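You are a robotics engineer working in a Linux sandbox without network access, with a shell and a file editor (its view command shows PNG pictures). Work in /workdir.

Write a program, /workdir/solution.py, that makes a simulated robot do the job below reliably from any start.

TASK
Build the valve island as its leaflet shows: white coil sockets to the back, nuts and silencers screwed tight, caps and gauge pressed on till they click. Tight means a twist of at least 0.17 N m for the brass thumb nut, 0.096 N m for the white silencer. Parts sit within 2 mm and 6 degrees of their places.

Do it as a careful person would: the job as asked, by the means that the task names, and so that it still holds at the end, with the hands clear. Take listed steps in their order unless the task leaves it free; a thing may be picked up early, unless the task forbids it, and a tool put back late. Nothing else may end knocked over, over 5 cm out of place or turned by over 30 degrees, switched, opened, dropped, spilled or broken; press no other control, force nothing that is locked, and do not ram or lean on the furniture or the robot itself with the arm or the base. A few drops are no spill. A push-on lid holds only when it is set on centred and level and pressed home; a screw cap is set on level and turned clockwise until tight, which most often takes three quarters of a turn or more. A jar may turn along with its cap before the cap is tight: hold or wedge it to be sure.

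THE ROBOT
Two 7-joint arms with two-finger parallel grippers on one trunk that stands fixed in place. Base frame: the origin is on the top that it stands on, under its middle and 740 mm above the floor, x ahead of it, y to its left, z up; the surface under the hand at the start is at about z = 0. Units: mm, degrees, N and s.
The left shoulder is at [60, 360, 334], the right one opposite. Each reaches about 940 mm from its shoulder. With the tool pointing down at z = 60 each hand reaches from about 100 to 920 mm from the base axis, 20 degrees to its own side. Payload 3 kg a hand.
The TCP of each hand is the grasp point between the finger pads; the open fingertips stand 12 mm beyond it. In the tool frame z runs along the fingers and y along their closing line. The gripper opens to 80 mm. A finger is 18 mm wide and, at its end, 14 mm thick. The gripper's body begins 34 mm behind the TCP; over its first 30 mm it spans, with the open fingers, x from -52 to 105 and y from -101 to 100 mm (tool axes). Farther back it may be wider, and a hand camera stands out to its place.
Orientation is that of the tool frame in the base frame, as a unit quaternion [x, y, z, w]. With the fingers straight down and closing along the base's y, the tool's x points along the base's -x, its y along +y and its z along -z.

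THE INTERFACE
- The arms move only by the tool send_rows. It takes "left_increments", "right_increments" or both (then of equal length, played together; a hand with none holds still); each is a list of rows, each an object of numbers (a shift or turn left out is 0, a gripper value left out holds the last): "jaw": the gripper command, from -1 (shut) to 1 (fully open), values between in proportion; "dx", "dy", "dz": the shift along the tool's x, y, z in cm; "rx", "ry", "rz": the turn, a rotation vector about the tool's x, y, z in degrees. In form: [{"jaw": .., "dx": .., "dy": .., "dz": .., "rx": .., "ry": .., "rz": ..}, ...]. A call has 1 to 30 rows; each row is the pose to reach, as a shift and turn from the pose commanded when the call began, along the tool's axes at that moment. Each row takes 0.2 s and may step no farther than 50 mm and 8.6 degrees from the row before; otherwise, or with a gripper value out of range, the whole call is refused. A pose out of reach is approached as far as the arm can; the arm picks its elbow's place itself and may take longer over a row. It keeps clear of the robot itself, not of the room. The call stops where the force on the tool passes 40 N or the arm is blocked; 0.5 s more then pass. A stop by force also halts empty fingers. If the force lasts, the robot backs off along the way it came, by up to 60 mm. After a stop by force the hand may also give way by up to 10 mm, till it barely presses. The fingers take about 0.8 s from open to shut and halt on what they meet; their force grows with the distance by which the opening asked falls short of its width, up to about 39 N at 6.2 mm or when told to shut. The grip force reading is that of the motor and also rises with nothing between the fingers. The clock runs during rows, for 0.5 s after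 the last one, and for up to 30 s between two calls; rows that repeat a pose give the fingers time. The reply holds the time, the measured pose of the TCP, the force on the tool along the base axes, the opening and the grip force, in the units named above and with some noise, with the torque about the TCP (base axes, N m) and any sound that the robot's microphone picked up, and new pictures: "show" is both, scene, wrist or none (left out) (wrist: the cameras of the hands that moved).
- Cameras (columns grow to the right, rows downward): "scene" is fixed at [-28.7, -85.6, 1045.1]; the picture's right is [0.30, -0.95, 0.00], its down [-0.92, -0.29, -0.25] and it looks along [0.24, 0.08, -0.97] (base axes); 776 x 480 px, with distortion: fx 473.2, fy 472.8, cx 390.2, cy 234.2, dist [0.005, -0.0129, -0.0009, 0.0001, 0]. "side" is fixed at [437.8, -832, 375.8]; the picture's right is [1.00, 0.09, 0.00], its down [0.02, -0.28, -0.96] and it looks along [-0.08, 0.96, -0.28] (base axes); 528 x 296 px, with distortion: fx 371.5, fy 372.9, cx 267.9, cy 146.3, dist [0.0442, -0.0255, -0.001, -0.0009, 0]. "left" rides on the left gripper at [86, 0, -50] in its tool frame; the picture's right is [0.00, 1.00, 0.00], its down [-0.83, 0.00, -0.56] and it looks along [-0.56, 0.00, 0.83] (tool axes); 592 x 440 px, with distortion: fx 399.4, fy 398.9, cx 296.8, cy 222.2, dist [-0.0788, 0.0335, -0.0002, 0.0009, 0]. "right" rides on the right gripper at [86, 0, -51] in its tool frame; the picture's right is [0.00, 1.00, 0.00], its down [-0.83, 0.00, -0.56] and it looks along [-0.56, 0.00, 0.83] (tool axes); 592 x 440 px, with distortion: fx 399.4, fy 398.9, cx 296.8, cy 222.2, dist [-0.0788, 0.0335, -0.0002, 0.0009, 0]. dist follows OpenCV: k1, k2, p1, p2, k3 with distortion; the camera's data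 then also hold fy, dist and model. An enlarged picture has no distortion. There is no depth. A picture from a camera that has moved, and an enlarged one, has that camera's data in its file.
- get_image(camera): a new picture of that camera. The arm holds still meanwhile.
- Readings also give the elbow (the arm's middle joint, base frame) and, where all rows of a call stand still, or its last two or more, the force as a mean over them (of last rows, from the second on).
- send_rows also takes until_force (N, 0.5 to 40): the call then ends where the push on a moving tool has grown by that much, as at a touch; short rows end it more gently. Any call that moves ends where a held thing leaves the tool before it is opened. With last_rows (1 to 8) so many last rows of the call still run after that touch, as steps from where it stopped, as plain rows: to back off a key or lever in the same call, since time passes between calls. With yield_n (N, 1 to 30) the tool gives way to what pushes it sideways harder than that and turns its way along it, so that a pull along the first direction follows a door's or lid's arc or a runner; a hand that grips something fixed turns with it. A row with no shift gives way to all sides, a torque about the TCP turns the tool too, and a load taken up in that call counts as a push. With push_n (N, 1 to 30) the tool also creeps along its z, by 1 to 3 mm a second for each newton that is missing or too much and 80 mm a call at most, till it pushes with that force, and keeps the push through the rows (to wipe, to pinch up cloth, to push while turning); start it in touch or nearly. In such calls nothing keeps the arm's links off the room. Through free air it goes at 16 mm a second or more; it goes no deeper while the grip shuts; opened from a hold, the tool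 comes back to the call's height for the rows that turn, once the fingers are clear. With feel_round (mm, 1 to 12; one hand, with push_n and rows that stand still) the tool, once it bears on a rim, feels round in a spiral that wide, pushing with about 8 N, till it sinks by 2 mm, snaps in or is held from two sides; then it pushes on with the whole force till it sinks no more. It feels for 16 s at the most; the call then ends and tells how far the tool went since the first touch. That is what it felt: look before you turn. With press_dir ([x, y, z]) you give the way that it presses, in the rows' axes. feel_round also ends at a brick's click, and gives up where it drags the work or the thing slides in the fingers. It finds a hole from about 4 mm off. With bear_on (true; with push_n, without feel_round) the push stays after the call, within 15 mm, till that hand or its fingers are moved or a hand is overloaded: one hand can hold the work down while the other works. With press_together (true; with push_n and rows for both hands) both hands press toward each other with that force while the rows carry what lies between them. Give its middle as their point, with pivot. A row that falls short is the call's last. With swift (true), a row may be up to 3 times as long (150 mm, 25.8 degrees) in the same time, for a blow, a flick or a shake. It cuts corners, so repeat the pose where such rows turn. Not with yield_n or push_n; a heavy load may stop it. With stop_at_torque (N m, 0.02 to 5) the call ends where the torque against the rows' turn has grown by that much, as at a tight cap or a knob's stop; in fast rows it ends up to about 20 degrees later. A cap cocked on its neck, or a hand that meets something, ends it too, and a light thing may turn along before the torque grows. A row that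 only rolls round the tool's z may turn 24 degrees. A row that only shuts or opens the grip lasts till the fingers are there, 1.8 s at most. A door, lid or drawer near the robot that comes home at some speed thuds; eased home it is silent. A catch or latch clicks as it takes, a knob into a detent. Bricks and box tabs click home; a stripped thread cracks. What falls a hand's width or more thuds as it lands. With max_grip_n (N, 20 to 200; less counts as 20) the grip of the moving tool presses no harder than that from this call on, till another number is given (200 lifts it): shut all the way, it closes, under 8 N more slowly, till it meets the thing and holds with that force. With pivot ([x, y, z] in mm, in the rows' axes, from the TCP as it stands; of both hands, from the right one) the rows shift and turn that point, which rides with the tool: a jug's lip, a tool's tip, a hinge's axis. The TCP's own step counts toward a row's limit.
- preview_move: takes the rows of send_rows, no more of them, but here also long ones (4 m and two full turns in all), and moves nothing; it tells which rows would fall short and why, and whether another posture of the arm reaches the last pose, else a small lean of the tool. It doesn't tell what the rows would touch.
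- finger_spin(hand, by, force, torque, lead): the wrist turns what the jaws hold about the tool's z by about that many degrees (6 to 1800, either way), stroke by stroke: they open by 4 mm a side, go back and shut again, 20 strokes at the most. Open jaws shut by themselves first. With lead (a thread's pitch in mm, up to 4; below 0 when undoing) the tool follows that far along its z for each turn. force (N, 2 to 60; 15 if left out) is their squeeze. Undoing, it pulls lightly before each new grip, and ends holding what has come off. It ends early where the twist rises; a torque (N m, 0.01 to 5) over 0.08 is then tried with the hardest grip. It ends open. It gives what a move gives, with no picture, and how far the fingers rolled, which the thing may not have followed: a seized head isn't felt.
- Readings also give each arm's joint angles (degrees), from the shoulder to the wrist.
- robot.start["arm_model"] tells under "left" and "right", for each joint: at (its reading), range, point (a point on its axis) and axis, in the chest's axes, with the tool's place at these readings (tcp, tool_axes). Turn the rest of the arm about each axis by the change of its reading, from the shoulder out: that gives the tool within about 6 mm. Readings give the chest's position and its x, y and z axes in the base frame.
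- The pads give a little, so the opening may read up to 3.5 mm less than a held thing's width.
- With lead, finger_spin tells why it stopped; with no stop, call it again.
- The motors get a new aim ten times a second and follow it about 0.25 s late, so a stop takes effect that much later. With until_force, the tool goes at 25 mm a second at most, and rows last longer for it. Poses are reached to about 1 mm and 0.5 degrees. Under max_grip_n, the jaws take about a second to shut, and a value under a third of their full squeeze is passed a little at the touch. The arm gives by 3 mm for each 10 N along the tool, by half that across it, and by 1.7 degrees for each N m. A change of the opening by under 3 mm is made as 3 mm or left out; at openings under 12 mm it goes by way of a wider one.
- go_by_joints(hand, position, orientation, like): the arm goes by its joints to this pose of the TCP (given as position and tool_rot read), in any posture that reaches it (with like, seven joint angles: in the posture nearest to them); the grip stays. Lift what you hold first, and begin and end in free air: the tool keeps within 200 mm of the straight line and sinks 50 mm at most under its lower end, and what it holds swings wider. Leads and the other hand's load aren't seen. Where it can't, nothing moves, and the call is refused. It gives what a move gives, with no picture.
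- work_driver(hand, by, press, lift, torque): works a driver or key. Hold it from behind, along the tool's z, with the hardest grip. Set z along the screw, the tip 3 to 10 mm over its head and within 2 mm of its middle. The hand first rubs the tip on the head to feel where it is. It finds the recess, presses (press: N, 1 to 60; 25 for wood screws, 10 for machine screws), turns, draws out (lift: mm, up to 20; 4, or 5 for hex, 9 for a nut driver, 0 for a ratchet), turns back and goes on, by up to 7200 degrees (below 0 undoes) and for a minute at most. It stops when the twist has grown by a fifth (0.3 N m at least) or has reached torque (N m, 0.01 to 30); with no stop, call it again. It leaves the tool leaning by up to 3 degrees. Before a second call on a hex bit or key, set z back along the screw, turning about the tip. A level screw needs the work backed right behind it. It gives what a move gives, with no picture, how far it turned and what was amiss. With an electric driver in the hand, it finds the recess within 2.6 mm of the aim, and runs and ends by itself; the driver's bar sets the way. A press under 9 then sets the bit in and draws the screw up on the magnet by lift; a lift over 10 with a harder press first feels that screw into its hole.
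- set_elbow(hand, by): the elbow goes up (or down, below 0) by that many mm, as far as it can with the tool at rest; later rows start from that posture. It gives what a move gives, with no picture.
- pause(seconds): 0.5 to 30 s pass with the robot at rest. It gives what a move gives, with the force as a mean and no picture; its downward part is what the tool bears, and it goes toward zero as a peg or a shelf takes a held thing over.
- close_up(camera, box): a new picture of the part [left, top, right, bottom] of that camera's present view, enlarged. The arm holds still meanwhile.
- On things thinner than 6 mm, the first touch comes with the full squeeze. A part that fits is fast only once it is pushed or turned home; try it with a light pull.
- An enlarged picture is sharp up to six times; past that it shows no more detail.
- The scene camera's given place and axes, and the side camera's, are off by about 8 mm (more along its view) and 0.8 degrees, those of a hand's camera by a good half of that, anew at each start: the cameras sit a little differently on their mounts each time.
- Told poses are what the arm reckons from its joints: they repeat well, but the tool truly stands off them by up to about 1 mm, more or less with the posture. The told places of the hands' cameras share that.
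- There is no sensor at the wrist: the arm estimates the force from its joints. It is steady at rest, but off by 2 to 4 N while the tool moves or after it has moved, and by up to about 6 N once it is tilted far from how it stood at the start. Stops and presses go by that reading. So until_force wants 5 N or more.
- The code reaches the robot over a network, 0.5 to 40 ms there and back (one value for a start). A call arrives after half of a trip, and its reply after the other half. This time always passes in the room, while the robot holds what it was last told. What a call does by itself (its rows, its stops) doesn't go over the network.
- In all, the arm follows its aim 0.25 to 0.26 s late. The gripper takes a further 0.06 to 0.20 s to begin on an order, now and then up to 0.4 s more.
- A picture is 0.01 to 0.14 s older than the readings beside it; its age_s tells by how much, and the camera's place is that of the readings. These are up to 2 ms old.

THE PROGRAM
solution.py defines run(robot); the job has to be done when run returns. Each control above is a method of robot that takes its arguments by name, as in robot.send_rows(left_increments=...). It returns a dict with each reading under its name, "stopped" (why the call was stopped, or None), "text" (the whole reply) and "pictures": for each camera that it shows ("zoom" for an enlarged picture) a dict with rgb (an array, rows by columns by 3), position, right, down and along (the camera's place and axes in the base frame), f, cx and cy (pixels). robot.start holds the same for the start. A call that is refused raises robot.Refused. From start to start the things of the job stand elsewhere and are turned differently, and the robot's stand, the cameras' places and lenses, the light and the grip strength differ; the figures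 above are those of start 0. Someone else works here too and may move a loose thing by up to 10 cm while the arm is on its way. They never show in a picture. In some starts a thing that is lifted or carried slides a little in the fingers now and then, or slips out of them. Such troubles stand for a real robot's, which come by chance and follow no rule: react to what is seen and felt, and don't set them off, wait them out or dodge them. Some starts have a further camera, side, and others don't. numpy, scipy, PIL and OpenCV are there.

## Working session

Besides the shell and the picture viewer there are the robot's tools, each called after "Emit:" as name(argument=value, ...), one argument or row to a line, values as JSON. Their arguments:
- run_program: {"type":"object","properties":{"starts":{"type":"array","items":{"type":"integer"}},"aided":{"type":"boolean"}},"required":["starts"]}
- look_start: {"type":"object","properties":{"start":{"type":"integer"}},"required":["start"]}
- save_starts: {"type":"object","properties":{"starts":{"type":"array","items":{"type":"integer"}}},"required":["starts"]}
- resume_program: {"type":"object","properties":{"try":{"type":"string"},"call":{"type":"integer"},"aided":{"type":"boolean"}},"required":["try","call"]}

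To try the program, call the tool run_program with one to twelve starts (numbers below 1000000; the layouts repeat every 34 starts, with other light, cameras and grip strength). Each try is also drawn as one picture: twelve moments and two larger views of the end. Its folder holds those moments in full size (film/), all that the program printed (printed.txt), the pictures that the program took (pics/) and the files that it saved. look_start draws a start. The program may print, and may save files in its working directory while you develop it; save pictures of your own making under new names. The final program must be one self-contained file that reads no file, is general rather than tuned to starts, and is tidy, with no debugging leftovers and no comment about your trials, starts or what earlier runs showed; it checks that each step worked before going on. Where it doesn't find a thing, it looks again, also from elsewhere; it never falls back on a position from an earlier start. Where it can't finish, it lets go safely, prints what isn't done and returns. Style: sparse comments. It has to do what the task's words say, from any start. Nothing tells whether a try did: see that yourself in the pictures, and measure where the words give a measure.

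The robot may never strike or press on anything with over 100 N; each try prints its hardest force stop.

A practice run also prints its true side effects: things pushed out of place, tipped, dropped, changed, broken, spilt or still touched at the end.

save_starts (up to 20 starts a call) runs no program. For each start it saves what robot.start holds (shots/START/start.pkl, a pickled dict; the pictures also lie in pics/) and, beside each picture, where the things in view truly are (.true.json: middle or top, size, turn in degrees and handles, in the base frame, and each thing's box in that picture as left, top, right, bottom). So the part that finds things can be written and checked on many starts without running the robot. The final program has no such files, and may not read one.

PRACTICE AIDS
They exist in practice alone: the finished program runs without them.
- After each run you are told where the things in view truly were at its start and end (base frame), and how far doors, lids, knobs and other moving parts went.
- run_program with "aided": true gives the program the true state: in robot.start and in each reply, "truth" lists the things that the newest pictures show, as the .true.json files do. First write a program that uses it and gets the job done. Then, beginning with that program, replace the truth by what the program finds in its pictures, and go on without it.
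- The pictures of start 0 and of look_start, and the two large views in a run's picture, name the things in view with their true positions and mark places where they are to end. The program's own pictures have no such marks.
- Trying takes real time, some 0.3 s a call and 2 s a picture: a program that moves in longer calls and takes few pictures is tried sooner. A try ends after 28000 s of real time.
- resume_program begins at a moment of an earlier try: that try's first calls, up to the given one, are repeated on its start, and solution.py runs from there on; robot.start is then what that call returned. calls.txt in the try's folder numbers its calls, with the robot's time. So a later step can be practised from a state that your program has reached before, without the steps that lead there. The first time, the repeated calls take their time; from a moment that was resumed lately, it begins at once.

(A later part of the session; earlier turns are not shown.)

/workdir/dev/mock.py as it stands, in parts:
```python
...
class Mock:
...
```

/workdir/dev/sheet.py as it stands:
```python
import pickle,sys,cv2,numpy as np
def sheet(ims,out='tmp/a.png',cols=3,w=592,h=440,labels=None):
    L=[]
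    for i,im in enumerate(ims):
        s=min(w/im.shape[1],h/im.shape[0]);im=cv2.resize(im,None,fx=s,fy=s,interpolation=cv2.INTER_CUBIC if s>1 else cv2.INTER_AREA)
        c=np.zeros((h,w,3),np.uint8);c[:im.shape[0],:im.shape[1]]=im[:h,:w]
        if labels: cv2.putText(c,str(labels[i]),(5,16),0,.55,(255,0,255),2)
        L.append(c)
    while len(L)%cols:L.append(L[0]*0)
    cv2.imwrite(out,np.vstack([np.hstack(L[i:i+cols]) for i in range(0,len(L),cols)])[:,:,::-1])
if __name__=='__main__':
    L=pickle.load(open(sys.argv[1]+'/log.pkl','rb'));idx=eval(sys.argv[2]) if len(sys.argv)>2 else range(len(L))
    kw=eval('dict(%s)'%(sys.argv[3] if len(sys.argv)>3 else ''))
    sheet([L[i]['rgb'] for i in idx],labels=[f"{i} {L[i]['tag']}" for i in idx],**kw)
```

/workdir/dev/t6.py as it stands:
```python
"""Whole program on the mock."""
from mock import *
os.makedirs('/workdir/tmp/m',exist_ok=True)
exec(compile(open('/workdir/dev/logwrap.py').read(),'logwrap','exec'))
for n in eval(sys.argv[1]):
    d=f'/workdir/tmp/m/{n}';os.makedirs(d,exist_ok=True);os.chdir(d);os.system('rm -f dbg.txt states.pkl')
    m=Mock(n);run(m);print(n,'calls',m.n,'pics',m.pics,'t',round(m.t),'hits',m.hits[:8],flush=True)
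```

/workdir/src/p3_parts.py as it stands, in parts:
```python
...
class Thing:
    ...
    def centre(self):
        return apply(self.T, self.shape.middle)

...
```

```bash
cd /workdir; head -22 tmp/m/2/dbg.txt | cut -c1-150; cat src/p4_vision.py src/p5_find.py
```

```text
59  search block None
107  found None
107 STEP seal t 136.96
107  plan right at [396. 344.  17.] tilt 0 slant 10 10 w 52 66 lift 0.0 5.0 cost 8.77 to manifold
117   confirm [0.38 0.11 0.11] 0.91
125   in_hand [ 0.12  0.04 -0.28 -0.   -0.33  0.02] 0.94 op [80.0, 51.20602335228044]
125   drift [-0.04 -0.04 -0.17 -0.   -0.01 -0.02]
130   drift [ 0.02 -0.04 -0.05  0.   -0.01  0.  ]
130   verify [-0.37  0.01  0.23 -0.14 -0.06 -0.39] 0.97
131 STEP seal t 166.98
131  plan left at [399. 500.  17.] tilt 0 slant 20 20 w 52 66 lift 0.0 6.0 cost 16.07 to manifold
139   confirm [0.12 0.15 0.21] 0.95
148   in_hand [ 0.17  0.01 -0.11 -0.03 -0.03  0.03] 0.96 op [51.20478404934207, 66.0]
148   drift [ 0.03 -0.07 -0.21 -0.01 -0.01 -0.05]
153   drift [ 0.07 -0.01 -0.12 -0.    0.    0.  ]
153   verify [-0.11 -0.07  0.3   0.31 -0.21  0.05] 0.8
154 STEP seal t 196.18
154  plan left at [398. 448.  17.] tilt 0 slant 10 10 w 52 66 lift 0.0 4.0 cost 15.17 to manifold
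159   confirm [-0.16 -0.02  0.04] 0.94
168   in_hand [ 0.15  0.01 -0.13 -0.01 -0.28 -0.04] 0.97 op [51.201096631407665, 66.0]
168   drift [ 0.08 -0.03 -0.29  0.01  0.01 -0.01]
173   drift [ 0.1  -0.   -0.17  0.    0.01  0.01]


# ---------------------------------------------------------------- pictures

# Hue (degrees), its tolerance and the least saturation of each paint, in log colour.
PAINTS = {"orange": (62, 11, 0.5), "red": (35, 16, 0.42), "green": (172, 30, 0.24), "blue": (240, 25, 0.38),
          "brass": (74, 16, 0.42), "yellow": (82, 12, 0.6)}
CHROMA = np.array([[0.7071, -0.7071, 0], [0.4082, 0.4082, -0.8165]], np.float32)


class Camera:
    """What has been learnt about one camera: how its told pose follows from the tool's (mount and offset),
    what takes that to its true pose (fix), and the colour that it gives the mat."""

    def __init__(self, arm=None):
        self.arm, self.mount, self.offset, self.fix = arm, np.eye(4), np.zeros(3), np.eye(4)
        self.mat = np.log([86.0, 94.0, 95.0])


class View:
    def __init__(self, picture, camera, joints=None, screens=()):
        self.camera, self.joints, self.screens = camera, joints, list(screens)
        self.rgb = picture["rgb"]
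        self.height, self.width = self.rgb.shape[:2]
        axes = np.array([picture["right"], picture["down"], picture["along"]]).T
        self.told = pose(picture["position"], Rotation.from_matrix(axes).as_matrix())
        self.focal = np.array([picture["f"], picture.get("fy", picture["f"])])
        self.centre = np.array([picture["cx"], picture["cy"]])
        self.dist = np.array(picture.get("dist", np.zeros(5)), float)
        self.cache = {}
        self.locate()

    def locate(self, frame=None):
        if frame is None:
            frame = shift(*-self.camera.offset) @ self.told @ self.camera.fix
            if self.joints is not None:
                frame = self.camera.arm.bias(self.joints) @ frame
        self.frame, self.back, self.eye, self.cones = frame, inv(frame), frame[:3, 3], {}

    @property
    def tool(self):
        return self.frame @ inv(self.camera.mount @ self.camera.fix)

    def project(self, points):
        p = apply(self.back, points)
        xy = np.clip(p[..., :2] / np.maximum(p[..., 2:], 1.0), -2, 2)
        x, y = xy[..., 0], xy[..., 1]
        k1, k2, p1, p2, _ = self.dist
        r2 = x * x + y * y
        g = 1 + k1 * r2 + k2 * r2 * r2
        xy = np.stack([x * g + 2 * p1 * x * y + p2 * (r2 + 2 * x * x),
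                       y * g + 2 * p2 * x * y + p1 * (r2 + 2 * y * y)], -1)
        return xy * self.focal + self.centre

    def on_level(self, pixels, z):
        """Where the rays of these pixels meet the height z."""
        xy = (np.asarray(pixels, float).reshape(-1, 1, 2) - self.centre) / self.focal
        xy = cv2.undistortPoints(xy, np.eye(3), self.dist)[:, 0]
        rays = np.c_[xy, np.ones(len(xy))] @ self.frame[:3, :3].T
        return self.eye + rays * ((z - self.eye[2]) / np.minimum(rays[:, 2], -1e-3))[:, None]

    def inside(self, uv, border=2):
        return ((uv > border) & (uv < (self.width - 1 - border, self.height - 1 - border))).all(-1)

    def hidden(self, points, things=()):
        """Whether one of these posed shapes, or the robot, is in front of each point."""
        out = np.zeros(len(points), bool)
        if len(points):
            ways = unit(points - self.eye)
            axis = unit(ways.mean(0))
            spread = np.arccos(min(1.0, (ways @ axis).min()))
            for shape, T in [*things, *self.screens]:
                key = (id(shape), T.tobytes())
                if key not in self.cones:
                    off = apply(T, shape.cover[:, :3]) - self.eye
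                    size = np.arcsin(np.minimum(shape.cover[:, 3] / np.linalg.norm(off, axis=1), 1))
                    self.cones[key] = (unit(off) * 0.99999, np.where(size > 1.5, np.pi, size), inv(T))
                centres, sizes, back = self.cones[key]
                if (np.arccos(centres @ axis) < sizes + spread).any():
                    out |= shape.hides(apply(back, points), apply(back, self.eye))
        return out

    def sample(self, image, uv):
        flat = np.asarray(uv, np.float32).reshape(len(uv), -1, 2)
        out = cv2.remap(image, flat, None, cv2.INTER_LINEAR, borderMode=cv2.BORDER_REPLICATE)
        return out.reshape(uv.shape[:-1] + image.shape[2:])

    @property
    def smooth(self):
        if "smooth" not in self.cache:
            self.cache["smooth"] = cv2.GaussianBlur(self.rgb.astype(np.float32), (0, 0), 0.7)
        return self.cache["smooth"]

    @property
    def colours(self):
        """Log colour, with the mat's brightness at zero and the camera's cast taken out."""
        return np.log(self.smooth + 8) - (self.camera.mat + (0.1, 0.0, -0.02)).astype(np.float32)

    @property
    def tones(self):
        """One plane for each tone: 100 where the pixel has it, less where sheen or shade could hide it."""
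        if "tones" not in self.cache:
            colours = self.colours
            chroma, light = colours @ CHROMA.T, colours.mean(2)
            hue = np.degrees(np.arctan2(chroma[..., 1], chroma[..., 0]))
            strength = np.linalg.norm(chroma, axis=2)
            planes = {None: light < -99, "hole": light < -99, "black": (light < -0.12) & (strength < 0.24),
                      "white": (light > -0.05) & (strength < 0.3) & (chroma[..., 1] > -0.05)}
            for name, (middle, spread, least) in PAINTS.items():
                planes[name] = (abs(wrap(hue - middle)) < spread) & (strength > least)
            tones = np.uint8([100 * planes[t] for t in TONES])
            tones[TONES.index("black")][~planes["black"] & (light < 0.25) & (strength < 0.2)] = 70
            for name, (middle, spread, least) in PAINTS.items():
                shaded = (light < -0.3) & (abs(wrap(hue - middle)) < 1.5 * spread) & (strength > 0.55 * least)
                tones[TONES.index(name)][shaded & ~planes[name]] = 80
            self.cache["tones"] = tones
        return self.cache["tones"]

    @property
    def ridges(self):
        """One plane for each of eight normals: up to 255 where a sharp edge stands out of grain and shading."""
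        if "ridges" not in self.cache:
            x, y = np.meshgrid(*[np.arange(-7.0, 8.0)] * 2)
            image, planes = self.rgb @ np.vstack([np.full(3, 1 / 3), CHROMA]).T.astype(np.float32), []
            for angle in np.arange(8) * np.pi / 8:
                across, along = x * np.cos(angle) + y * np.sin(angle), y * np.cos(angle) - x * np.sin(angle)
                kernels = [across * np.exp(-0.5 * ((across / s) ** 2 + (along / 2) ** 2)) for s in (1.0, 3.0)]
                fine, broad = (np.sqrt(cv2.filter2D(image, -1, k / (k * across).sum()) ** 2 @ np.ones(3, np.float32))
                               for k in kernels)
                step = np.maximum(fine - 0.8 * broad, 0) ** 2
                floor = (1.5 * np.quantile(fine[::4, ::4], 0.3) + 0.004 * image[..., 0]) ** 2
                planes.append(255 * step / (step + floor))
            self.cache["ridges"] = np.uint8(planes)
        return self.cache["ridges"]

    def lookup(self, planes, which, uv):
        x, y = np.clip(np.rint(uv), 0, (self.width - 1, self.height - 1)).astype(int).T
        return planes[which, y, x].T

    def has_tone(self, uv, tones):
        return self.lookup(self.tones, tones, uv) == 100


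def lit(shape, T, points):
    """A weight that is small near the foot of a thing, where it stands in its own shade."""
    heights = shape.corners @ T[2, :3] + T[2, 3]
    return np.clip((points[:, 2] - heights.min()) / min(0.7 * np.ptp(heights), 18), 0.2, 1)


def ridge_of(normals):
    return np.rint(np.arctan2(normals[:, 1], normals[:, 0]) * 8 / np.pi).astype(int) % 8


class Outline:
    """The edges of a posed shape that a view shows, and the contrast across each of them."""

    def __init__(self, view, shape, T, others=(), reach=4.0, step=0.5):
        self.step = step
        e = shape.edges
        front = np.einsum("nki,ni->nk", e[:, 2:], unit(apply(inv(T), view.eye) - e[:, 0]))
        rim = (front[:, 0] > 0) != (front[:, 1] > 0)
        pick = np.flatnonzero(rim | (shape.sharp & (front.min(1) > 0.12)))
        points = apply(T, e[pick, 0])
        uv = view.project(points)
        keep = view.inside(uv, 3)
        keep[keep] = ~view.hidden(points[keep], [(shape, T), *others])
        self.share = keep.mean() if len(keep) else 0.0
        pick, self.points, self.uv = pick[keep], points[keep], uv[keep]
        self.own, self.rim, self.tones = e[pick, 0], rim[pick], shape.edge_tones[pick]
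        self.count = len(pick)
        self.plain = np.where(self.rim, 1.0, np.where(shape.bevelled[pick], 0.15, 0.6))
        if not self.count:
            return
        along = view.project(self.points + e[pick, 1] @ T[:3, :3].T) - self.uv
        length = np.linalg.norm(along, axis=1)
        self.weight = np.minimum(length, 6.0) / 3 * lit(shape, T, self.points) * shape.edge_weights[pick]
        along = unit(along)
        self.normal = along[:, ::-1] * (1, -1)
        slope = np.stack([view.project(self.points + 0.1 * a) - self.uv for a in np.eye(3)], 2) * 10
        pull = np.einsum("nk,nki->ni", self.normal, slope)
        marks = self.tones == TONES.index("hole")
        out = np.where(marks[:, None], np.cross(e[pick, 1], UP), e[pick, 2] + e[pick, 3]) @ T[:3, :3].T
        sign = np.where((pull * out).sum(1) < 0, -1.0, 1.0)[:, None]
        self.normal, self.pull = self.normal * sign, pull * sign
        n = int(reach / self.step) + 2
        offsets = np.arange(-n, n + 1) * self.step
        line = self.uv[:, None] + offsets[:, None] * self.normal[:, None]
        aside = (along * np.minimum(length / 3, 2.0)[:, None])[:, None]
        colour = sum(view.sample(view.smooth, line + k * aside) for k in (-1, 0, 1)) / 3
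        change = colour[:, 2:] - colour[:, :-2]
        grey = change.mean(2)
        self.offsets = offsets[1:-1]
        self.slope = np.sqrt(grey ** 2 + 4 * ((change - grey[..., None]) ** 2).mean(2))
        painted = self.rim & (self.tones >= TONES.index("orange"))
        inner = view.has_tone(line[:, 1:-1] - 2 * self.normal[:, None], self.tones)
        outer = view.has_tone(line[:, 1:-1] + 2.5 * self.normal[:, None], self.tones)
        trust = np.where(painted[:, None], np.where(inner, np.where(outer, 0.5, 1.0), 0.25), 1.0)
        darker = self.rim & (self.tones == TONES.index("black"))
        trust = np.where(darker[:, None] & (grey < 0), 0.4, trust)
        self.merit = trust * view.lookup(view.ridges, ridge_of(self.normal), line[:, 1:-1]) / 255

    def peaks(self, spread):
        """For each edge point the offset of the likeliest edge in the picture, and its merit."""
        s = self.slope
        top = (s[:, 1:-1] >= s[:, :-2]) & (s[:, 1:-1] > s[:, 2:])
        merit = self.merit[:, 1:-1] * top
        k = np.argmax(merit ** 2 * np.exp(-0.5 * (self.offsets[1:-1] / spread) ** 2), 1)
        rows = np.arange(self.count)
        a, b, c = s[rows, k], s[rows, k + 1], s[rows, k + 2]
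        between = np.clip(0.5 * (a - c) / np.minimum(a - 2 * b + c, -1e-6), -0.5, 0.5)
        return self.offsets[k + 1] + between * self.step, merit[rows, k]

    def agreement(self):
        """How much of the outline is borne out, on the whole and on its weakest side."""
        if self.count < 8:
            return 0.0
        offset, merit = self.peaks(1.5)
        near = np.exp(-0.5 * (offset / 1.0) ** 2) * np.minimum(merit / 0.6, 1)
        weight = self.weight * self.plain
        mean, a = near @ weight / weight.sum(), np.arange(8) * np.pi / 4
        sides = (self.normal @ [np.cos(a), np.sin(a)]).clip(0) ** 2 * weight[:, None]
        spare = 0.02 * weight.sum()
        return float(0.6 * mean + 0.4 * ((near @ sides + spare * mean) / (sides.sum(0) + spare)).min())


ON_TABLE = (30, 30, 0.01, 0.01, 0.01, 30)


def fit(views, shape, T, others=(), free=ON_TABLE, axes=np.eye(3), spreads=(4, 3, 2, 1.5, 1, 1), riders=(),
        pivot=None):
    """Moves T until the shape's edges lie on the pictures' edges; free is how far each of the three
    shifts and three turns about the given axes may plausibly go. Riders are posed shapes that move along."""
    pivot, moved = shape.middle if pivot is None else pivot, np.zeros(6)
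    basis, start = pose(apply(T, pivot), axes), T
    stiffness = np.diag(1 / np.array(free, float) ** 2)
    for spread in spreads:
        rows, misses, weights = [], [], []
        group = [(shape, T)] + [(s, T @ inv(start) @ S) for s, S in riders]
        for view, member in itertools.product(views, group):
            o = Outline(view, *member, [*others, *(g for g in group if g is not member)], 2 * spread)
            if o.count >= 6:
                offset, merit = o.peaks(spread)
                arm = o.points - apply(T, pivot)
                rows.append(np.c_[o.pull @ axes, np.radians(np.cross(arm, o.pull)) @ axes])
                misses.append(offset)
                weights.append(o.weight * merit ** 2)
        if not rows:
            break
        J, miss, weight = np.vstack(rows), np.concatenate(misses), np.concatenate(weights)
        step = np.zeros(6)
        for _ in range(4):
            w = weight / (1 + ((miss - J @ step) / (0.5 * spread)) ** 2) ** 2
            step = np.linalg.solve(J.T @ (J * w[:, None]) + stiffness, J.T @ (w * miss) - stiffness @ moved)
        moved += step
        T = basis @ twist(moved) @ inv(basis) @ start
    return T


def coat(view, shape, T, others=()):
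    """Pixels, tones and weights of the painted faces in view; each tone counts about alike."""
    points = apply(T, shape.skin[:, 0])
    facing = (shape.skin[:, 1] @ T[:3, :3].T * unit(view.eye - points)).sum(1)
    uv = view.project(points)
    keep = (facing > 0.2) & (shape.skin_tones > 0) & view.inside(uv)
    keep[keep] = ~view.hidden(points[keep], [(shape, T), *others])
    tones, area = shape.skin_tones[keep], (facing * lit(shape, T, points))[keep]
    total = np.bincount(tones, area)
    weight = area * (np.minimum(total / max(total.sum(), 1e-6), 0.3) / np.maximum(total, 1e-6))[tones]
    return uv[keep], tones, weight / max(weight.sum(), 1e-6)


def tone_fill(view, shape, T, others=()):
    uv, tones, weight = coat(view, shape, T, others)
    return view.lookup(view.tones, tones, uv) @ weight / 100 if len(uv) else 1.0


def best_slide(view, shape, T, slides, blur, others=()):
    """The merit and the pose of the shape after the best of these shifts, taking edges up to blur mm off."""
    middle = apply(T, shape.middle)
    size = int(2 * blur * view.focal[0] / np.linalg.norm(view.eye - middle)) | 1
    if size not in view.cache:
        view.cache[size] = np.array([cv2.blur(cv2.dilate(p, np.ones((size, size))), (3, 3)) for p in view.ridges])
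    o, (uv, tones, weight) = Outline(view, shape, T, others, 0.0), coat(view, shape, T, others)
    if o.count < 12:
        return 0.0, T
    moves = (view.project(middle + slides) - view.project(middle))[None]
    edges = o.weight @ view.lookup(view.cache[size], ridge_of(o.normal), o.uv[:, None] + moves) / o.weight.sum() / 255
    few = slice(None, None, len(uv) // 60 + 1)
    fill = weight[few] @ view.lookup(view.tones, tones[few], uv[few, None] + moves) / 100 / weight[few].sum() \
        if len(uv) else 1.0
    merit = edges * (0.2 + 0.8 * fill)
    return merit.max(), shift(*slides[np.argmax(merit)]) @ T


def rate(views, shape, T, others=()):
    """From 0 to 1, how well the pictures bear out the shape at T."""
    total, weights, most = 0.0, 1e-6, 0.0
    for view in views:
        o = Outline(view, shape, T, others, 3.0)
        if o.count >= 12:
            painted = o.rim & (o.tones >= TONES.index("orange"))
            spill = view.has_tone(o.uv[painted] + 4 * o.normal[painted], o.tones[painted]).sum() / (o.rim.sum() + 1)
            weight = o.weight.sum() * o.share
            total += weight * o.agreement() * (0.2 + 0.8 * tone_fill(view, shape, T, others)) * (1 - spill)
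            weights += weight
            most = max(most, o.share)
    return total / weights * min(1.0, most / 0.4)


# ---------------------------------------------------------------- finding things

SURE, LIKELY = 0.58, 0.42


def plan_view(view, frame, xs, ys):
    """The picture as seen square-on in the frame's xy plane, rows along ys, and where it is valid."""
    x, y = np.meshgrid(xs, ys)
    uv = view.project(apply(frame, np.stack([x, y, 0 * x], -1)))
    return view.sample(view.smooth, uv), view.inside(uv)


def spot_manifold(view, level):
    """How well the twelve port dots are found at that level in one picture, and the island's frame."""
    xs, ys = np.arange(-650.0, 350.0), np.arange(130.0, 480.0)
    base = shift(z=level) @ turn("z", -90)
    flat, valid = plan_view(view, base, xs, ys)
    grey = np.log(flat.mean(2) + 8)
    dark = cv2.morphologyEx(grey, cv2.MORPH_BLACKHAT, cv2.getStructuringElement(cv2.MORPH_ELLIPSE, (13, 13)))
    dark = (dark * valid).astype(np.float32)
    best = (0.0, None)
    for angle in np.arange(-21.0, 22.0, 3.0):
        pattern = np.zeros((91, 151), np.float32)
        for x, y, _ in apply(turn("z", angle), np.c_[PORTS, np.zeros(12)]):
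            cv2.circle(pattern, (round(16 * (75 + x)), round(16 * (45 + y))), 44, 1.0, -1, shift=4)
        pattern = cv2.GaussianBlur(pattern, (0, 0), 1.3)
        match = cv2.matchTemplate(dark, pattern, cv2.TM_CCOEFF_NORMED)
        match *= cv2.matchTemplate(dark, pattern / pattern.sum(), cv2.TM_CCORR) > 0.08
        _, score, _, (col, row) = cv2.minMaxLoc(match)
        if score > best[0]:
            best = (score, base @ shift(xs[col + 75], ys[row + 45]) @ turn("z", angle))
    return best


def patches(view, tone, size, z):
    """Pixels in the middle of patches of that tone and about that size, and how clear each is."""
    key = (tone, size)
    if key not in view.cache:
        plane = np.float32(view.tones[TONES.index(tone)] == 100)
        colours = view.colours
        if tone == "black":
            feature = plane * (np.clip(-colours.mean(2), 0, 1) + np.clip(4 * (colours @ (1, 0, -1) + 0.1), 0, 0.5))
        elif tone == "white":
            feature = np.clip(colours.mean(2), -0.5, 1)
        else:
            feature = plane
        reach = (view.eye[2] - z) / max(-view.frame[2, 2], 0.5)
        sigma = 0.3 * size * view.focal[0] / reach
        near, wide = (cv2.GaussianBlur(np.float32(feature), (0, 0), s) for s in (sigma, 2 * sigma))
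        peak = near - (1.0 if tone == "white" else 0.5) * wide
        top = (peak == cv2.dilate(peak, np.ones((int(3 * sigma) | 1,) * 2))) & (peak > 0.1)
        rows, cols = np.nonzero(top & (cv2.blur(plane, (int(2 * sigma) | 1,) * 2) > 0.35))
        view.cache[key] = np.c_[cols, rows], peak[rows, cols] * (2.0 if tone == "white" else 1.0)
    return view.cache[key]


def best_views(views, point, others, count=3):
    """The views that show that point best."""
    merits = []
    for view in views:
        off = view.eye - point
        if off[2] > 0.45 * np.linalg.norm(off) and view.inside(view.project(point), 4):
            near = point + np.array([[0, 0, 0], [12, 0, 0], [-12, 0, 0], [0, 12, 0], [0, -12, 0]])
            clear = (view.inside(view.project(near)) & ~view.hidden(near, others)).mean()
            merits.append((clear ** 2 * off[2] / (off @ off), view))
    return [view for merit, view in sorted(merits, key=lambda m: -m[0])[:count] if merit > 0]


def attitudes(name, fallen):
    """The orientations to try for a part."""
    kind = KINDS[name]
    rests = [np.eye(4)] + (kind.fallen if fallen else [])
    if name == "silencer":
        rests = kind.fallen if fallen else kind.fallen[:1]
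    out = []
    for rest in rests:
        standing = abs(rest[2, 2]) > 0.99
        span = kind.period if standing or name == "block" else 360
        out += [turn("z", yaw) @ rest for yaw in range(0, span, 15)]
    return out


def match_patch(views, view, pixel, name, level, others, fallen):
    """The best pose for a part that lies on that level and shows some of itself at that pixel of the view."""
    shape, guesses = SHAPES[name], []
    reach = min(shape.radius, 26)
    slides = np.array([(x, y, 0) for x in np.arange(-26, 27, 2.0) for y in np.arange(-26, 27, 2.0)
                       if np.hypot(x, y) <= reach])
    for R in attitudes(name, fallen):
        T = resting(shape, R, level)
        middle = apply(T, shape.skin[shape.skin_tones > 0, 0].mean(0))
        T = shift(*(view.on_level(pixel, middle[2] + 5)[0] - middle)[:2]) @ T
        guesses.append(best_slide(view, shape, T, slides, 1.4))
    guesses.sort(key=lambda g: -g[0])
    best = None
    for merit, T in guesses[:6 if fallen else 4]:
        if merit < max(0.3, 0.8 * guesses[0][0]) or (best and best.score > SURE):
            break
        scale = max(1.0, view.focal[0] / np.linalg.norm(view.eye - T[:3, 3]))
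        T = fit([view], shape, T, others, spreads=np.geomspace(2.5 * scale, 1.2, 4))
        if rate([view], shape, T, others) > 0.25:
            T = fit(views, shape, T, others, spreads=(2.5, 1.5, 1))
            score = rate(views, shape, T, others)
            if best is None or score > best.score:
                best = Thing(name, T, score)
    return best


def overlap(a, b):
    """Whether two things would take up the same room."""
    apart = np.linalg.norm(a.centre - b.centre)
    if apart > a.shape.radius + b.shape.radius:
        return False
    return apart < 12 or b.shape.depth(apply(inv(b.T) @ a.T, a.shape.cloud)).min() < -3


def seeds_for(views, name, known, level, where):
    """Patches that may be a part of that name, as point, view and pixel; the likeliest first."""
    others, seeds, ranks = posed(known), [], []
    height = level + min(1.2 * SHAPES[name].middle[2], 25)
    for tone, size in KINDS[name].patches.items():
        mine, strengths = [], []
        for view in views:
            pixels, strength = patches(view, tone, size, height)
            if len(pixels):
                points = view.on_level(pixels, height)
                keep = view.inside(pixels, 5) & where(points) & (unit(view.eye - points)[:, 2] > 0.5)
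                keep[keep] = ~view.hidden(points[keep], others)
                mine += [(p, view, px) for p, px in zip(points[keep], pixels[keep])]
                strengths += list(strength[keep])
        # A true patch shows in every view of its place.
        points, votes, chances = np.array([s[0] for s in mine]), np.zeros(len(mine)), np.zeros(len(mine))
        for view in views if mine else ():
            shown = view.inside(view.project(points), 15) & (unit(view.eye - points)[:, 2] > 0.55)
            shown[shown] = ~view.hidden(points[shown], others)
            near = np.linalg.norm(points[:, None] - points, axis=2) < 16
            vote = (near * np.array([s[1] is view for s in mine]) * strengths).max(1)
            votes, chances = votes + vote, chances + (shown | (vote > 0))
        seeds += mine
        ranks += [vote / (chance + 0.3) * unit(s[1].eye - s[0])[2] for vote, chance, s in zip(votes, chances, mine)]
    return [seeds[i] for i in np.argsort(ranks)[::-1]]


def candidates(views, name, known, level, where, fallen=False, enough=1):
    """Places where a part of that name may lie on that level, the best first; where tests points."""
    others, found, tried = posed(known), [], []
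    for point, view, pixel in seeds_for(views, name, known, level, where):
        sure = [t for t in found if t.score > SURE]
        if len(sure) >= enough or len(tried) >= 45:
            break
        if any(t.shape.depth(apply(inv(t.T), point)) < 8 for t in sure) \
                or sum(np.linalg.norm(p - point) < 16 for p in tried) >= 2:
            continue
        tried.append(point)
        thing = match_patch(best_views(views, point, others), view, pixel, name, level, others, fallen)
        if thing and thing.score > 0.25 and not any(overlap(thing, t) for t in known if t.name != "fittings"):
            found.append(thing)
    kept = []
    for thing in sorted(found, key=lambda t: -t.score):
        if not any(overlap(thing, t) for t in kept):
            kept.append(thing)
    return kept


def find_drilled(views, name, known, level, where):
    """A grey bar or block on that level, by the two dark holes farthest apart in its top."""
    shape, others, guesses = SHAPES[name], posed(known), []
    top, span = level + shape.corners[:, 2].max(), {"bar": 176.0, "holder": 120.6}[name]
    for view in views:
        light = view.colours.mean(2)
        size = int(14 * view.focal[0] / (view.eye[2] - top)) | 1
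        dark = cv2.morphologyEx(light, cv2.MORPH_BLACKHAT, np.ones((size, size)))
        dark = cv2.GaussianBlur(dark, (0, 0), size / 8)
        rows, cols = np.nonzero((dark == cv2.dilate(dark, np.ones((size, size)))) & (dark > 0.17))
        if len(rows) < 2:
            continue
        dots = view.on_level(np.c_[cols, rows], top)
        keep = where(dots) & (unit(view.eye - dots)[:, 2] > 0.5)
        keep[keep] = ~view.hidden(dots[keep], others)
        dots, depths = dots[keep], dark[rows, cols][keep]
        for i, j in zip(*np.nonzero(np.triu(abs(np.linalg.norm(dots[:, None] - dots, axis=2) - span) < 4))):
            way = dots[j] - dots[i]
            between = view.project(dots[i] + np.r_[0.1:0.35:6j, 0.65:0.9:6j][:, None] * way)
            if view.has_tone(between, TONES.index("white")).mean() > 0.7:
                T = shift(*(dots[i] + way / 2)[:2], level) @ turn("z", np.degrees(np.arctan2(way[1], way[0])))
                guesses.append((min(depths[i], depths[j]) - view.sample(light, between).std(), view, T))
    best = Thing(name, None, 0.0)
    for _, view, T in sorted(guesses, key=lambda g: -g[0])[:40]:
        T = fit([view], shape, T, others, spreads=(2, 1))
        if best.score < SURE and rate([view], shape, T, others) > 0.4:
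            seeing = best_views(views, apply(T, shape.middle) + 12 * UP, others)
            T = fit(seeing, shape, T, others, spreads=(3, 2, 1))
            best = max(best, Thing(name, T, rate(seeing, shape, T, others)), key=lambda t: t.score)
    return [best] if best.score > LIKELY else []


def find_leaflet(views, island, lefts):
    """A leaflet standing behind the island, with its left end somewhere in that range."""
    rim = np.array([(u, 5, 9) for u in np.linspace(-200, 200, 17)]
                   + [(u, 0.5 * r, 0.866 * r) for u in (-203, 203) for r in (30, 60, 90, 120)])
    mat = np.array([(u, -6, 0) for u in np.linspace(-200, 200, 17)]
                   + [(u, v, 0) for u in (-217, 217) for v in (0, 5, 10, 15)])
    guesses = np.array([island @ shift(u + 210, v, -DECK) @ turn("z", yaw) for u in np.arange(*lefts, 6.0)
                        for v in range(120, 280, 5) for yaw in (-6, -4, -2, 0, 2, 4, 6)])
    points = np.einsum("nij,pj->npi", guesses[:, :3, :3], np.vstack([rim, mat])) + guesses[:, None, :3, 3]
    total = np.zeros(len(guesses))
    for view in views:
        uv = view.project(points)
        light, seen = np.clip(view.sample(view.colours.mean(2), uv), 0, 0.6), view.inside(uv)
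        total += ((light[:, :len(rim)] - light[:, len(rim):]) * seen[:, :len(rim)] * seen[:, len(rim):]).sum(1)
    T = fit(views, SHAPES["leaflet"], guesses[np.argmax(total)], spreads=(3, 2, 1))
    return Thing("leaflet", T, total.max())


def find_strangers(views, island, known):
    """Whatever stands on the neighbour's mat, as round posts."""
    xs, ys = np.arange(424.0, 640.0, 2), np.arange(-100.0, 200.0, 2)
    frame = island @ shift(z=12 - DECK)
    points = apply(frame, np.stack([*np.meshgrid(xs, ys), np.zeros((len(ys), len(xs)))], -1))
    odd, seen = np.zeros(points.shape[:2]), np.zeros(points.shape[:2])
    for view in views:
        uv = view.project(points)
        valid = view.inside(uv) & (unit(view.eye - points)[..., 2] > 0.65)
        valid[valid] = ~view.hidden(points[valid], posed(known))
        if valid.sum() > 2000:
            colours = view.sample(view.colours, uv)
            off = colours - np.median(colours[valid], axis=0)
            differs = (np.linalg.norm(off @ CHROMA.T, axis=2) > 0.1) | (abs(off.mean(2) + 0.15) > 0.45)
            odd, seen = odd + valid * differs, seen + valid
    taken = cv2.morphologyEx((odd > 0.6 * seen).astype(np.uint8), cv2.MORPH_CLOSE, np.ones((5, 5)))
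    depth, posts = 2 * cv2.distanceTransform(np.pad(taken, 1), cv2.DIST_L2, 5)[1:-1, 1:-1], []
    while depth.max() > 11:
        _, radius, _, (col, row) = cv2.minMaxLoc(depth)
        posts.append(rod(2 * radius + 2, -DECK, 2, at=(xs[col], ys[row])))
        cv2.circle(depth, (col, row), int(radius / 2) + 2, 0, -1)
    return [Thing("strangers", island, shape=Shape(posts, (), 3.0))] if posts else []
```

```bash
cd /workdir; cat dev/lib.py dev/t4.py dev/t7.py dev/t8.py
```

```text
import os;os.environ['OMP_NUM_THREADS']=os.environ['OPENBLAS_NUM_THREADS']='1'
import sys,pickle,json,time,glob
sys.path.insert(0,'/workdir/dev')
for _f in sorted(glob.glob('/workdir/src/p*.py')): exec(compile(open(_f).read(),_f,'exec'))
from sheet import sheet
np.set_printoptions(precision=2,suppress=True,linewidth=200)
def start(s): return pickle.load(open(f'/workdir/shots/{s}/start.pkl','rb'))
def things(s):
    seen={}
    for f in glob.glob(f'/workdir/shots/{s}/pics/*.true.json'):
        for t in json.load(open(f))['things']: seen[(t['name'],tuple(t['centre']))]=t
    return list(seen.values())
def arms(s=0):
    d=start(s);c=pose(d['chest position'],np.array(d['chest axes']).T)
    return {h:Arm(d['arm_model'][h],c) for h in HANDS}
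def views_of(run,cams=None):
    cams=cams or {}
    out=[]
    for p in pickle.load(open(f'/workdir/runs/{run}/log.pkl','rb')):
        v=View(p,cams.setdefault(p['cam'],Camera()));v.p=p;out.append(v)
    return out
def overlay(view,items,z=4,pad=12,others=(),box=None):
    O=[Outline(view,s,T,[*others,*[x for x in items if x[1] is not T]]) for s,T in items]
    uv=np.vstack([o.uv for o in O]+[np.zeros((0,2))])
    if box is None:
        if len(uv)==0: return view.rgb
        lo=np.maximum(uv.min(0)-pad,0).astype(int);hi=np.minimum(uv.max(0)+pad,(view.width,view.height)).astype(int)
    else: lo,hi=np.maximum(np.array(box[:2]),0).astype(int),np.array(box[2:]).astype(int)
    im=cv2.resize(view.rgb[lo[1]:hi[1],lo[0]:hi[0]],None,fx=z,fy=z,interpolation=cv2.INTER_CUBIC)
    for p in uv: cv2.circle(im,tuple((((p-lo+.5)*z-.5)*8).astype(int).tolist()),int(8*max(1,z/4)),(255,0,255),-1,cv2.LINE_AA,3)
    return im
def calls(run):
    out=[]
    with open(f'/workdir/runs/{run}/calls.pkl','rb') as f:
        while True:
            try: out.append(pickle.load(f))
            except Exception: break
    files=sorted(glob.glob(f'/workdir/runs/{run}/pics/*.png'));used={}
    for name,args,reply,dt in out:
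        for cam,p in reply.get('pictures',{}).items():
            mine=[x for x in files if x.endswith(f'_{cam}.png')]
            k=used.get(cam,0)
            while k<len(mine) and np.abs(np.array(json.load(open(mine[k][:-3]+'json'))['position'] if json.load(open(mine[k][:-3]+'json')).get('position') else p['position'])-p['position']).max()>.2: k+=1
            if k<len(mine): p['file']=mine[k]
            used[cam]=k+1
    return out
def loaded(reply):
    r=dict(reply)
    if 'pictures' in r: r['pictures']={c:{**p,'rgb':cv2.imread(p['file'])[:,:,::-1].copy()} for c,p in r['pictures'].items() if 'file' in p}
    return r
class Replay:
    """Feeds the logged replies back, whatever is asked, as long as the controls match."""
    class Refused(Exception): pass
    def __init__(s,run): s.log=calls(run);s.start=loaded(s.log[0][2]);s.i=0
    def __getattr__(s,name):
        def f(**k):
            s.i+=1
            if s.i>=len(s.log) or s.log[s.i][0]!=name: raise EOFError(f'replay differs at {s.i}: {name}')
            if 'refused' in s.log[s.i][2]: raise s.Refused(s.log[s.i][2]['refused'])
            return loaded(s.log[s.i][2])
        return f
def run_views(run,upto=10**9):
    """The rig and the hand views of a run, without replaying its logic."""
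    R=Replay(run);rig=Rig(R);vs=[]
    for i,(name,args,reply,dt) in enumerate(R.log[1:upto],1):
        if name=='get_image' and args['camera'] in HANDS and 'refused' not in reply:
            R.i=i-1;v=rig.look(args['camera']);v.call=i;v.hand=args['camera'];v.opening=rig.opening(v.hand);v.q=rig.joints(v.hand);vs.append(v)
        elif name!='get_image': rig.state.update({k:x for k,x in reply.items() if k!='pictures'})
    return rig,vs
def surveyed(run,upto=10**9):
    """A Survey as it stands after the cameras are settled, from a run's pictures."""
    import os
    rig,vs=run_views(run,upto);room=Room(rig);sv=Survey(room);f=f'/workdir/runs/{run}/sight.pkl'
    if os.path.exists(f): Ts=pickle.load(open(f,'rb'))
    else: Ts=[sight_manifold(v) for v in vs];pickle.dump(Ts,open(f,'wb'))
    sv.views=vs;sv.sightings=[(v,T) for v,T in zip(vs,Ts) if T is not None]
    T=shift(*np.median([T[:2,3] for v,T in sv.sightings],0),28)@turn('z',-90)
    room.things=[Thing('manifold',T),Thing('fittings',T)];sv.set_island(T);sv.settle_cameras()
    return sv
def states(d):
    out=[]
    with open(d+'/states.pkl','rb') as f:
        while True:
            try: out.append(pickle.load(f))
            except Exception: return out
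def restore(room,st):
    def th(name,T,score,fitted,solids):
        shape=None
        if solids: shape=Shape([Solid([(c[c[:,2]==z,:2],z) for z in np.unique(c[:,2])]) for c in solids],(),3.)
        t=Thing(name,T,score,shape);t.fitted=fitted;return t
    room.island=st['island'];room.table=room.island[2,3]-DECK;room.things=[th(*t) for t in st['things']];room.update()
    room.loads={h:l and (th(*l[0]),l[1]) for h,l in st['loads'].items()}
    for h,(fix,mat,err,*more) in st['cams'].items():
        c=room.rig.cameras[h];c.fix,c.mat,c.arm.errors=fix,mat,np.r_[err,0,0,0][:10]
        if more: c.mount,c.offset=more
class Past:
    """A logged run: at(n) gives the room as it stood at picture call n, with that view."""
    def __init__(s,run):
        s.R=Replay(run);s.S=states(f'/workdir/runs/{run}');s.rig=Rig(s.R);s.room=Room(s.rig);s.sv=Survey(s.room);s.F=Finder(s.sv)
        s.pics=[i for i,c in enumerate(s.R.log) if c[0]=='get_image']
    def at(s,n):
        s.rig.state=dict(s.R.start)
        for name,args,reply,dt in s.R.log[1:n+1]: s.rig.state.update({k:x for k,x in reply.items() if k!='pictures'})
        st=[x for x in s.S if x['n']<n or (x['n']==n and x['tag']=='step')];restore(s.room,st[-1])
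        if s.R.log[n][0]=='get_image':
            s.R.i=n-1;h=s.R.log[n][1]['camera'];v=Rig.look(s.rig,h);v.hand=h;v.call=n;return v
def save(name,ims,cols=3,w=None):
    H=max(i.shape[0] for i in ims);W=max(i.shape[1] for i in ims);rows=-(-len(ims)//cols)
    out=np.zeros((rows*H,cols*W,3),np.uint8)
    for k,i in enumerate(ims): out[k//cols*H:k//cols*H+i.shape[0],k%cols*W:k%cols*W+i.shape[1]]=i
    if w and out.shape[1]>w: out=cv2.resize(out,None,fx=w/out.shape[1],fy=w/out.shape[1],interpolation=cv2.INTER_AREA)
    cv2.imwrite(f'/workdir/tmp/{name}.png',out[:,:,::-1])
def marked(view,shape,T,others=(),size=330,r=None):
    """Crop with edge points, green where borne out."""
    o=Outline(view,shape,T,others,3.);c=view.project(apply(T,shape.middle));r=r or int(shape.radius*view.focal[0]/np.linalg.norm(view.eye-apply(T,shape.middle)))+8;z=size/(2*r)
    M=np.float32([[z,0,(r-c[0])*z],[0,z,(r-c[1])*z]]);im=cv2.warpAffine(view.rgb,M,(size,size),flags=cv2.INTER_CUBIC)
    if o.count:
        off,m=o.peaks(1.5);g=np.exp(-.5*off**2)*np.minimum(m/.6,1)
        for p,x in zip(o.uv,g): cv2.circle(im,tuple(((M@np.r_[p,1])*8).astype(int).tolist()),10,(int(255*(1-x)),int(255*x),0),-1,cv2.LINE_AA,3)
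    cv2.putText(im,'%.2f f%.2f'%(rate([view],shape,T,others),tone_fill(view,shape,T,others)),(3,16),0,.55,(255,255,0),1)
    return im
"""Stock over the logged surveys: scores of true and false candidates."""
from t8 import *
def stock(run):
    sv=surveyed(run,survey_end(run));room=sv.room;F=Finder(sv);s=int(run.split('start')[1]);t=time.time()
    truth=[Thing(*truth_pose(x)) for x in things(s%34)];out=[];vs=sv.views
    room.replace([],[find_leaflet(vs,room.island,(-380,-100)),find_leaflet(vs,room.island,(440,520))])
    for name in KINDS:
        mine=[x for x in truth if x.name==name];txt=[];t0=time.time()
        for c in F.spot(vs,name):
            d=min([np.linalg.norm(c.centre-x.centre) for x in mine]+[999]);ok=d<4
            took=F.missing(name) and not any(overlap(c,x) for x in room.named(name)) and F.convincing(c)
            if took: F.accept(c)
            if c.score>.25: txt.append(('%d'%(100*c.score))+('' if ok else '?' if len(mine)<KINDS[name].count else '!')+('' if took else '-'))
        out.append(name[:3]+':'+','.join(txt)+(' MISS' if F.missing(name) else '')+('(%ds)'%(time.time()-t0) if time.time()-t0>6 else ''))
    print(run[2:],' '.join(out),'%ds'%(time.time()-t),flush=True)
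    pickle.dump([(x.name,x.T,x.score) for x in room.things],open(f'/workdir/tmp/stock_{run}.pkl','wb'))
if __name__=='__main__':
    for run in (RUNS[int(sys.argv[1])::2] if len(sys.argv[1])==1 else sys.argv[1:]): stock(run)
"""Where the true part lies in the survey views, and how it scores there."""
from mock import *
def show(run,name,n=4):
    s=int(run.split('start')[1]);P=Past(run);first=[x for x in P.S if x['tag']=='step'][0]
    rig,vs=run_views(run,first['n']);room=Room(rig);restore(room,first)
    for v in vs: v.locate()
    T=[T for m,T in map(truth_pose,things(s%34)) if m==name][0]
    known=[t for t in room.things if t.name!=name and t.name!='strangers'];others=posed(known)
    c=apply(T,SHAPES[name].middle);B=best_views(vs,c,others,n);ims=[]
    for v in B:
        F=fit([v],SHAPES[name],T,others);o=Outline(v,SHAPES[name],F,others,3.)
        uv=v.project(c);r=40
        px,st=patches(v,list(KINDS[name].patches)[0],list(KINDS[name].patches.values())[0],19);d=np.linalg.norm(v.on_level(px,19)-c,axis=1)
        print(run,v.call,'rate %.2f agree %.2f fill %.2f share %.2f'%(rate([v],SHAPES[name],F,others),o.agreement(),tone_fill(v,SHAPES[name],F,others),o.share),'seed %.0f str %.2f rank %d'%(d.min(),st[d.argmin()],(st>st[d.argmin()]).sum()))
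        lo=np.clip(uv-r,0,(v.width-2*r,v.height-2*r)).astype(int);ims.append(cv2.resize(v.rgb[lo[1]:lo[1]+2*r,lo[0]:lo[0]+2*r],None,fx=4,fy=4,interpolation=cv2.INTER_CUBIC))
    return ims+[np.zeros((320,320,3),np.uint8)]*(n-len(ims))
if __name__=='__main__':
    save('a',sum([show(*a) for a in eval(sys.argv[1])],[]),4)
"""Calibration over the logged surveys."""
from mock import *
RUNS=[r.split('/')[-1] for r in sorted(glob.glob('/workdir/runs/00[67]_*')) if '17' not in r]
def survey_end(run):
    f=f'/workdir/runs/{run}/dbg.txt'
    return int(open(f).read().split()[0])+1 if os.path.exists(f) else 10**9
if __name__=='__main__':
  for run in RUNS[int(sys.argv[1])::2]:
    t=time.time();sv=surveyed(run,survey_end(run));rig=sv.rig
    print(run,len(sv.views),len(sv.sightings),sv.room.island[:3,3],'agree',np.percentile([Outline(v,SHAPES['manifold'],sv.room.island).agreement() for v,T in sv.sightings],[0,50]),'%.0fs'%(time.time()-t))
    for h in HANDS: c=rig.cameras[h];print('    ',untwist(c.fix),c.offset,c.mount[:3,3],c.arm.errors[7:])
```

```bash
cd /workdir/dev; (timeout 560 python3 -u t4.py 0 > ../tmp/t4a.txt 2>&1 &) ; timeout 560 python3 -u t4.py 1 > ../tmp/t4b.txt 2>&1; sleep 20; cat ../tmp/t4a.txt ../tmp/t4b.txt | cut -c1-260; python3 - <<'E'
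from mock import *
m=Mock(2);print([(t.name,t.centre.round()) for t in m.things if t.name in('block',)], m.M[:3,3])
E
```

```text
6_start0 sea:87,87,86,79 bar:87 hol:86? blu:52 red:62 gre:72 cap:67,53,53? nut:72,69 sil:69?,65? gau:63?,25?- coi:71,70,68,32!- blo:80,39!- 16s
6_start16 sea:88,72,69,69 bar:83 hol:75? blu:65 red:68 gre:65 cap:66?,65,50 nut:79,67 sil:58?,54?,31?- gau:68? coi:76,69,65,29!-,28!- blo:59 19s
6_start3 sea:86,80,78,77 bar:85 hol: MISS blu:71 red:77 gre:77 cap:59 MISS nut:86 MISS sil:67?,34?-,28?- MISS gau: MISS coi:75,32!-,30!- MISS blo:79 22s
6_start7 sea:82,80,79,74 bar:79 hol:85? blu:49 red:67 gre:60 cap:72?,72,67 nut:82,72 sil:65?,57?,38?-,36?- gau:76?,27?-,25?- coi:73,71,70 blo:64 19s
7_start1 sea:84,84,81,81 bar:85 hol:71? blu:59 red:76 gre:64 cap:74,67?,59 nut:79,73 sil:68?,57?,30?- gau:69?,25?- coi:82,76,68,31!- blo:63,33!- 21s
7_start2 sea:86,85,85,82 bar:77 hol:89? blu:59 red:75 gre:77 cap:69,60,59? nut:84,68 sil:77?,66? gau:80? coi:75,71!,65,32!- blo:60,42!-,41!-,39!-,38!-,35!-,31!-,30!-,28!- 20s
6_start12 sea:87,81,81,79 bar:88 hol:83? blu:63 red:58 gre:63 cap:73,72,59? nut:76,73 sil:68?,63? gau:87?,26?- coi:79,76,71 blo:65 18s
6_start25 sea:95,88,85,83 bar:92 hol:84? blu:64 red:78 gre:68 cap:71,66?,65 nut:81,80 sil:62?,58? gau:76?,26?- coi:80,79,71,33!- blo:87,43!- 20s
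6_start4 sea:83,82,81,81 bar:88 hol:82? blu:65,25!- red:68 gre:69 cap:78,61?,56 nut:75,70 sil:63?,52? gau:79?,30?- coi:78,77,74 blo:47!-,46-,32!-,28!-,28!-,27!-,27!-,26!-,25!- MISS 21s
6_start9 sea:88,87,84,82 bar:91 hol:83? blu:75 red:75 gre:72 cap:64?,62,56 nut:76,72 sil:68?,60?,37?-,33?- gau:77? coi:85,68,64,27!- blo:85,30!- 19s
7_start18 sea:93,83,83,82 bar:85 hol:86? blu:56 red:81 gre:73 cap:72,70,64? nut:82,78 sil:63?,59?,30?-,28?- gau:67?,26?- coi:81,79,70,32!- blo:76,35!- 20s
7_start20 sea:80,77,67,61 bar:68 hol:83? blu:57 red:66 gre:55 cap:70?,58,58 nut:72,68 sil:68?,59? gau:65? coi:68,67,66,27!- blo:59,37!- 17s
[('block', array([267., 309.,  16.]))] [295.39 139.42  28.  ]
```

```bash
cd /workdir/dev; (timeout 500 python3 -u t6.py "[1]" > ../tmp/a.txt 2>&1 &); timeout 500 python3 -u t6.py "[20]"; sleep 15; cat ../tmp/a.txt; grep -h -E "TROUBLE|search|found" ../tmp/m/1/dbg.txt ../tmp/m/20/dbg.txt | cut -c1-150 | head -30
```

```text
Not done: nut, coil, coil, coil, cap, cap, cap, silencer, silencer, gauge
wall 107 cpu 106
20 calls 318 pics 61 t 442 hits []
58  search coil [161.57 191.85  14.07]
99  found None
```

```bash
cd /workdir/dev; sleep 30; cat ../tmp/a.txt; tail -22 ../tmp/m/20/dbg.txt | cut -c1-170;  tail -5 ../tmp/m/1/dbg.txt | cut -c1-170; ps aux | grep t6 | head -3
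```

```text
Not done: silencer, silencer, gauge
wall 149 cpu 147
1 calls 577 pics 103 t 858 hits [(341, 'rows', 'coil', 0), (343, 'rows', 'bar', 0), (346, 'rows', 'bar', 0), (348, 'rows', 'coil', 0), (350, 'rows', 'coil', 3), (365, 'rows', 'coil', 0), (367, 'rows', 'bar', 0), (370, 'rows', 'bar', 0)]
271   in_hand [ 0.19  0.05 -0.33  0.1   0.18  0.22] 0.93 op [7.89342634717575, 23.0]
271   drift [ 0.1   0.05 -0.17 -0.    0.03  0.  ]
276   drift [ 0.14  0.1  -0.13  0.    0.01  0.02]
276   verify [ 0.05  0.08  0.17  0.12 -0.11  0.02] 0.94
276 STEP bar t 354.74
276  plan right at [355. 332.  18.] tilt 0 slant 0 0 w 16 30 lift 0.0 0.0 cost 7.97 to manifold
286   confirm [-0.16 -0.1  -0.04] 0.96
295   in_hand [ 0.4   0.3   2.51  0.17 13.06 -1.63] 0.41 op [23.0, 15.20692957929774]
295   drift [ 0.05  0.04 -0.1   0.   -0.01  0.05]
300   drift [ 0.   -0.01  0.07 -0.01 -0.   -0.  ]
300   verify [-0.12 -1.95  0.14  0.42  0.81 -0.13] 0.37
300 STEP nut t 387.23
300  plan left at [ 184. -206.    8.] tilt 0 slant 0 0 w 24.5 38.5 lift 0.0 0.0 cost 12.58 to manifold
308   confirm [ 0.01 -0.51  2.14] 0.91
320   in_hand [ 0.11  0.   -0.2   0.02 -0.12  0.  ] 0.84 op [23.567230845610187, 30.0]
320   drift [ 0.04 -0.03 -0.05 -0.01 -0.01  0.04]
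323    # pause z [-88.   -15.14  58.76] F [0, 0, 0] op 23.57 | 
324    # finger_spin z [-88.   -15.14  58.76] F [0, 0, 0] op 31.57 | tight
326    # finger_spin z [-88.   -15.14  58.76] F [0, 0, 0] op 31.57 | tight
330   drift [-0.    0.03 -0.02 -0.01  0.01 -0.03]
330   verify [0.04 0.37 0.25 0.08 0.08 0.  ] 0.95
330 STEP nut t 430.2
615   confirm [-0.14 -0.21  0.3 ] 0.6
623   in_hand [ 0.17 -0.2   0.11  0.   -0.13 -0.02] 0.77 op [16.909734392412155, 32.0]
623   drift [-0.08 -0.   -0.25  0.   -0.   -0.02]
628   drift [-0.09  0.01 -0.09 -0.   -0.   -0.02]
628   verify [ 0.12  0.1   0.2   0.14 -0.03  0.  ] 0.7
agent     4816  0.0  0.0   4320  2644 ?        S    14:49   0:00 grep t6
```

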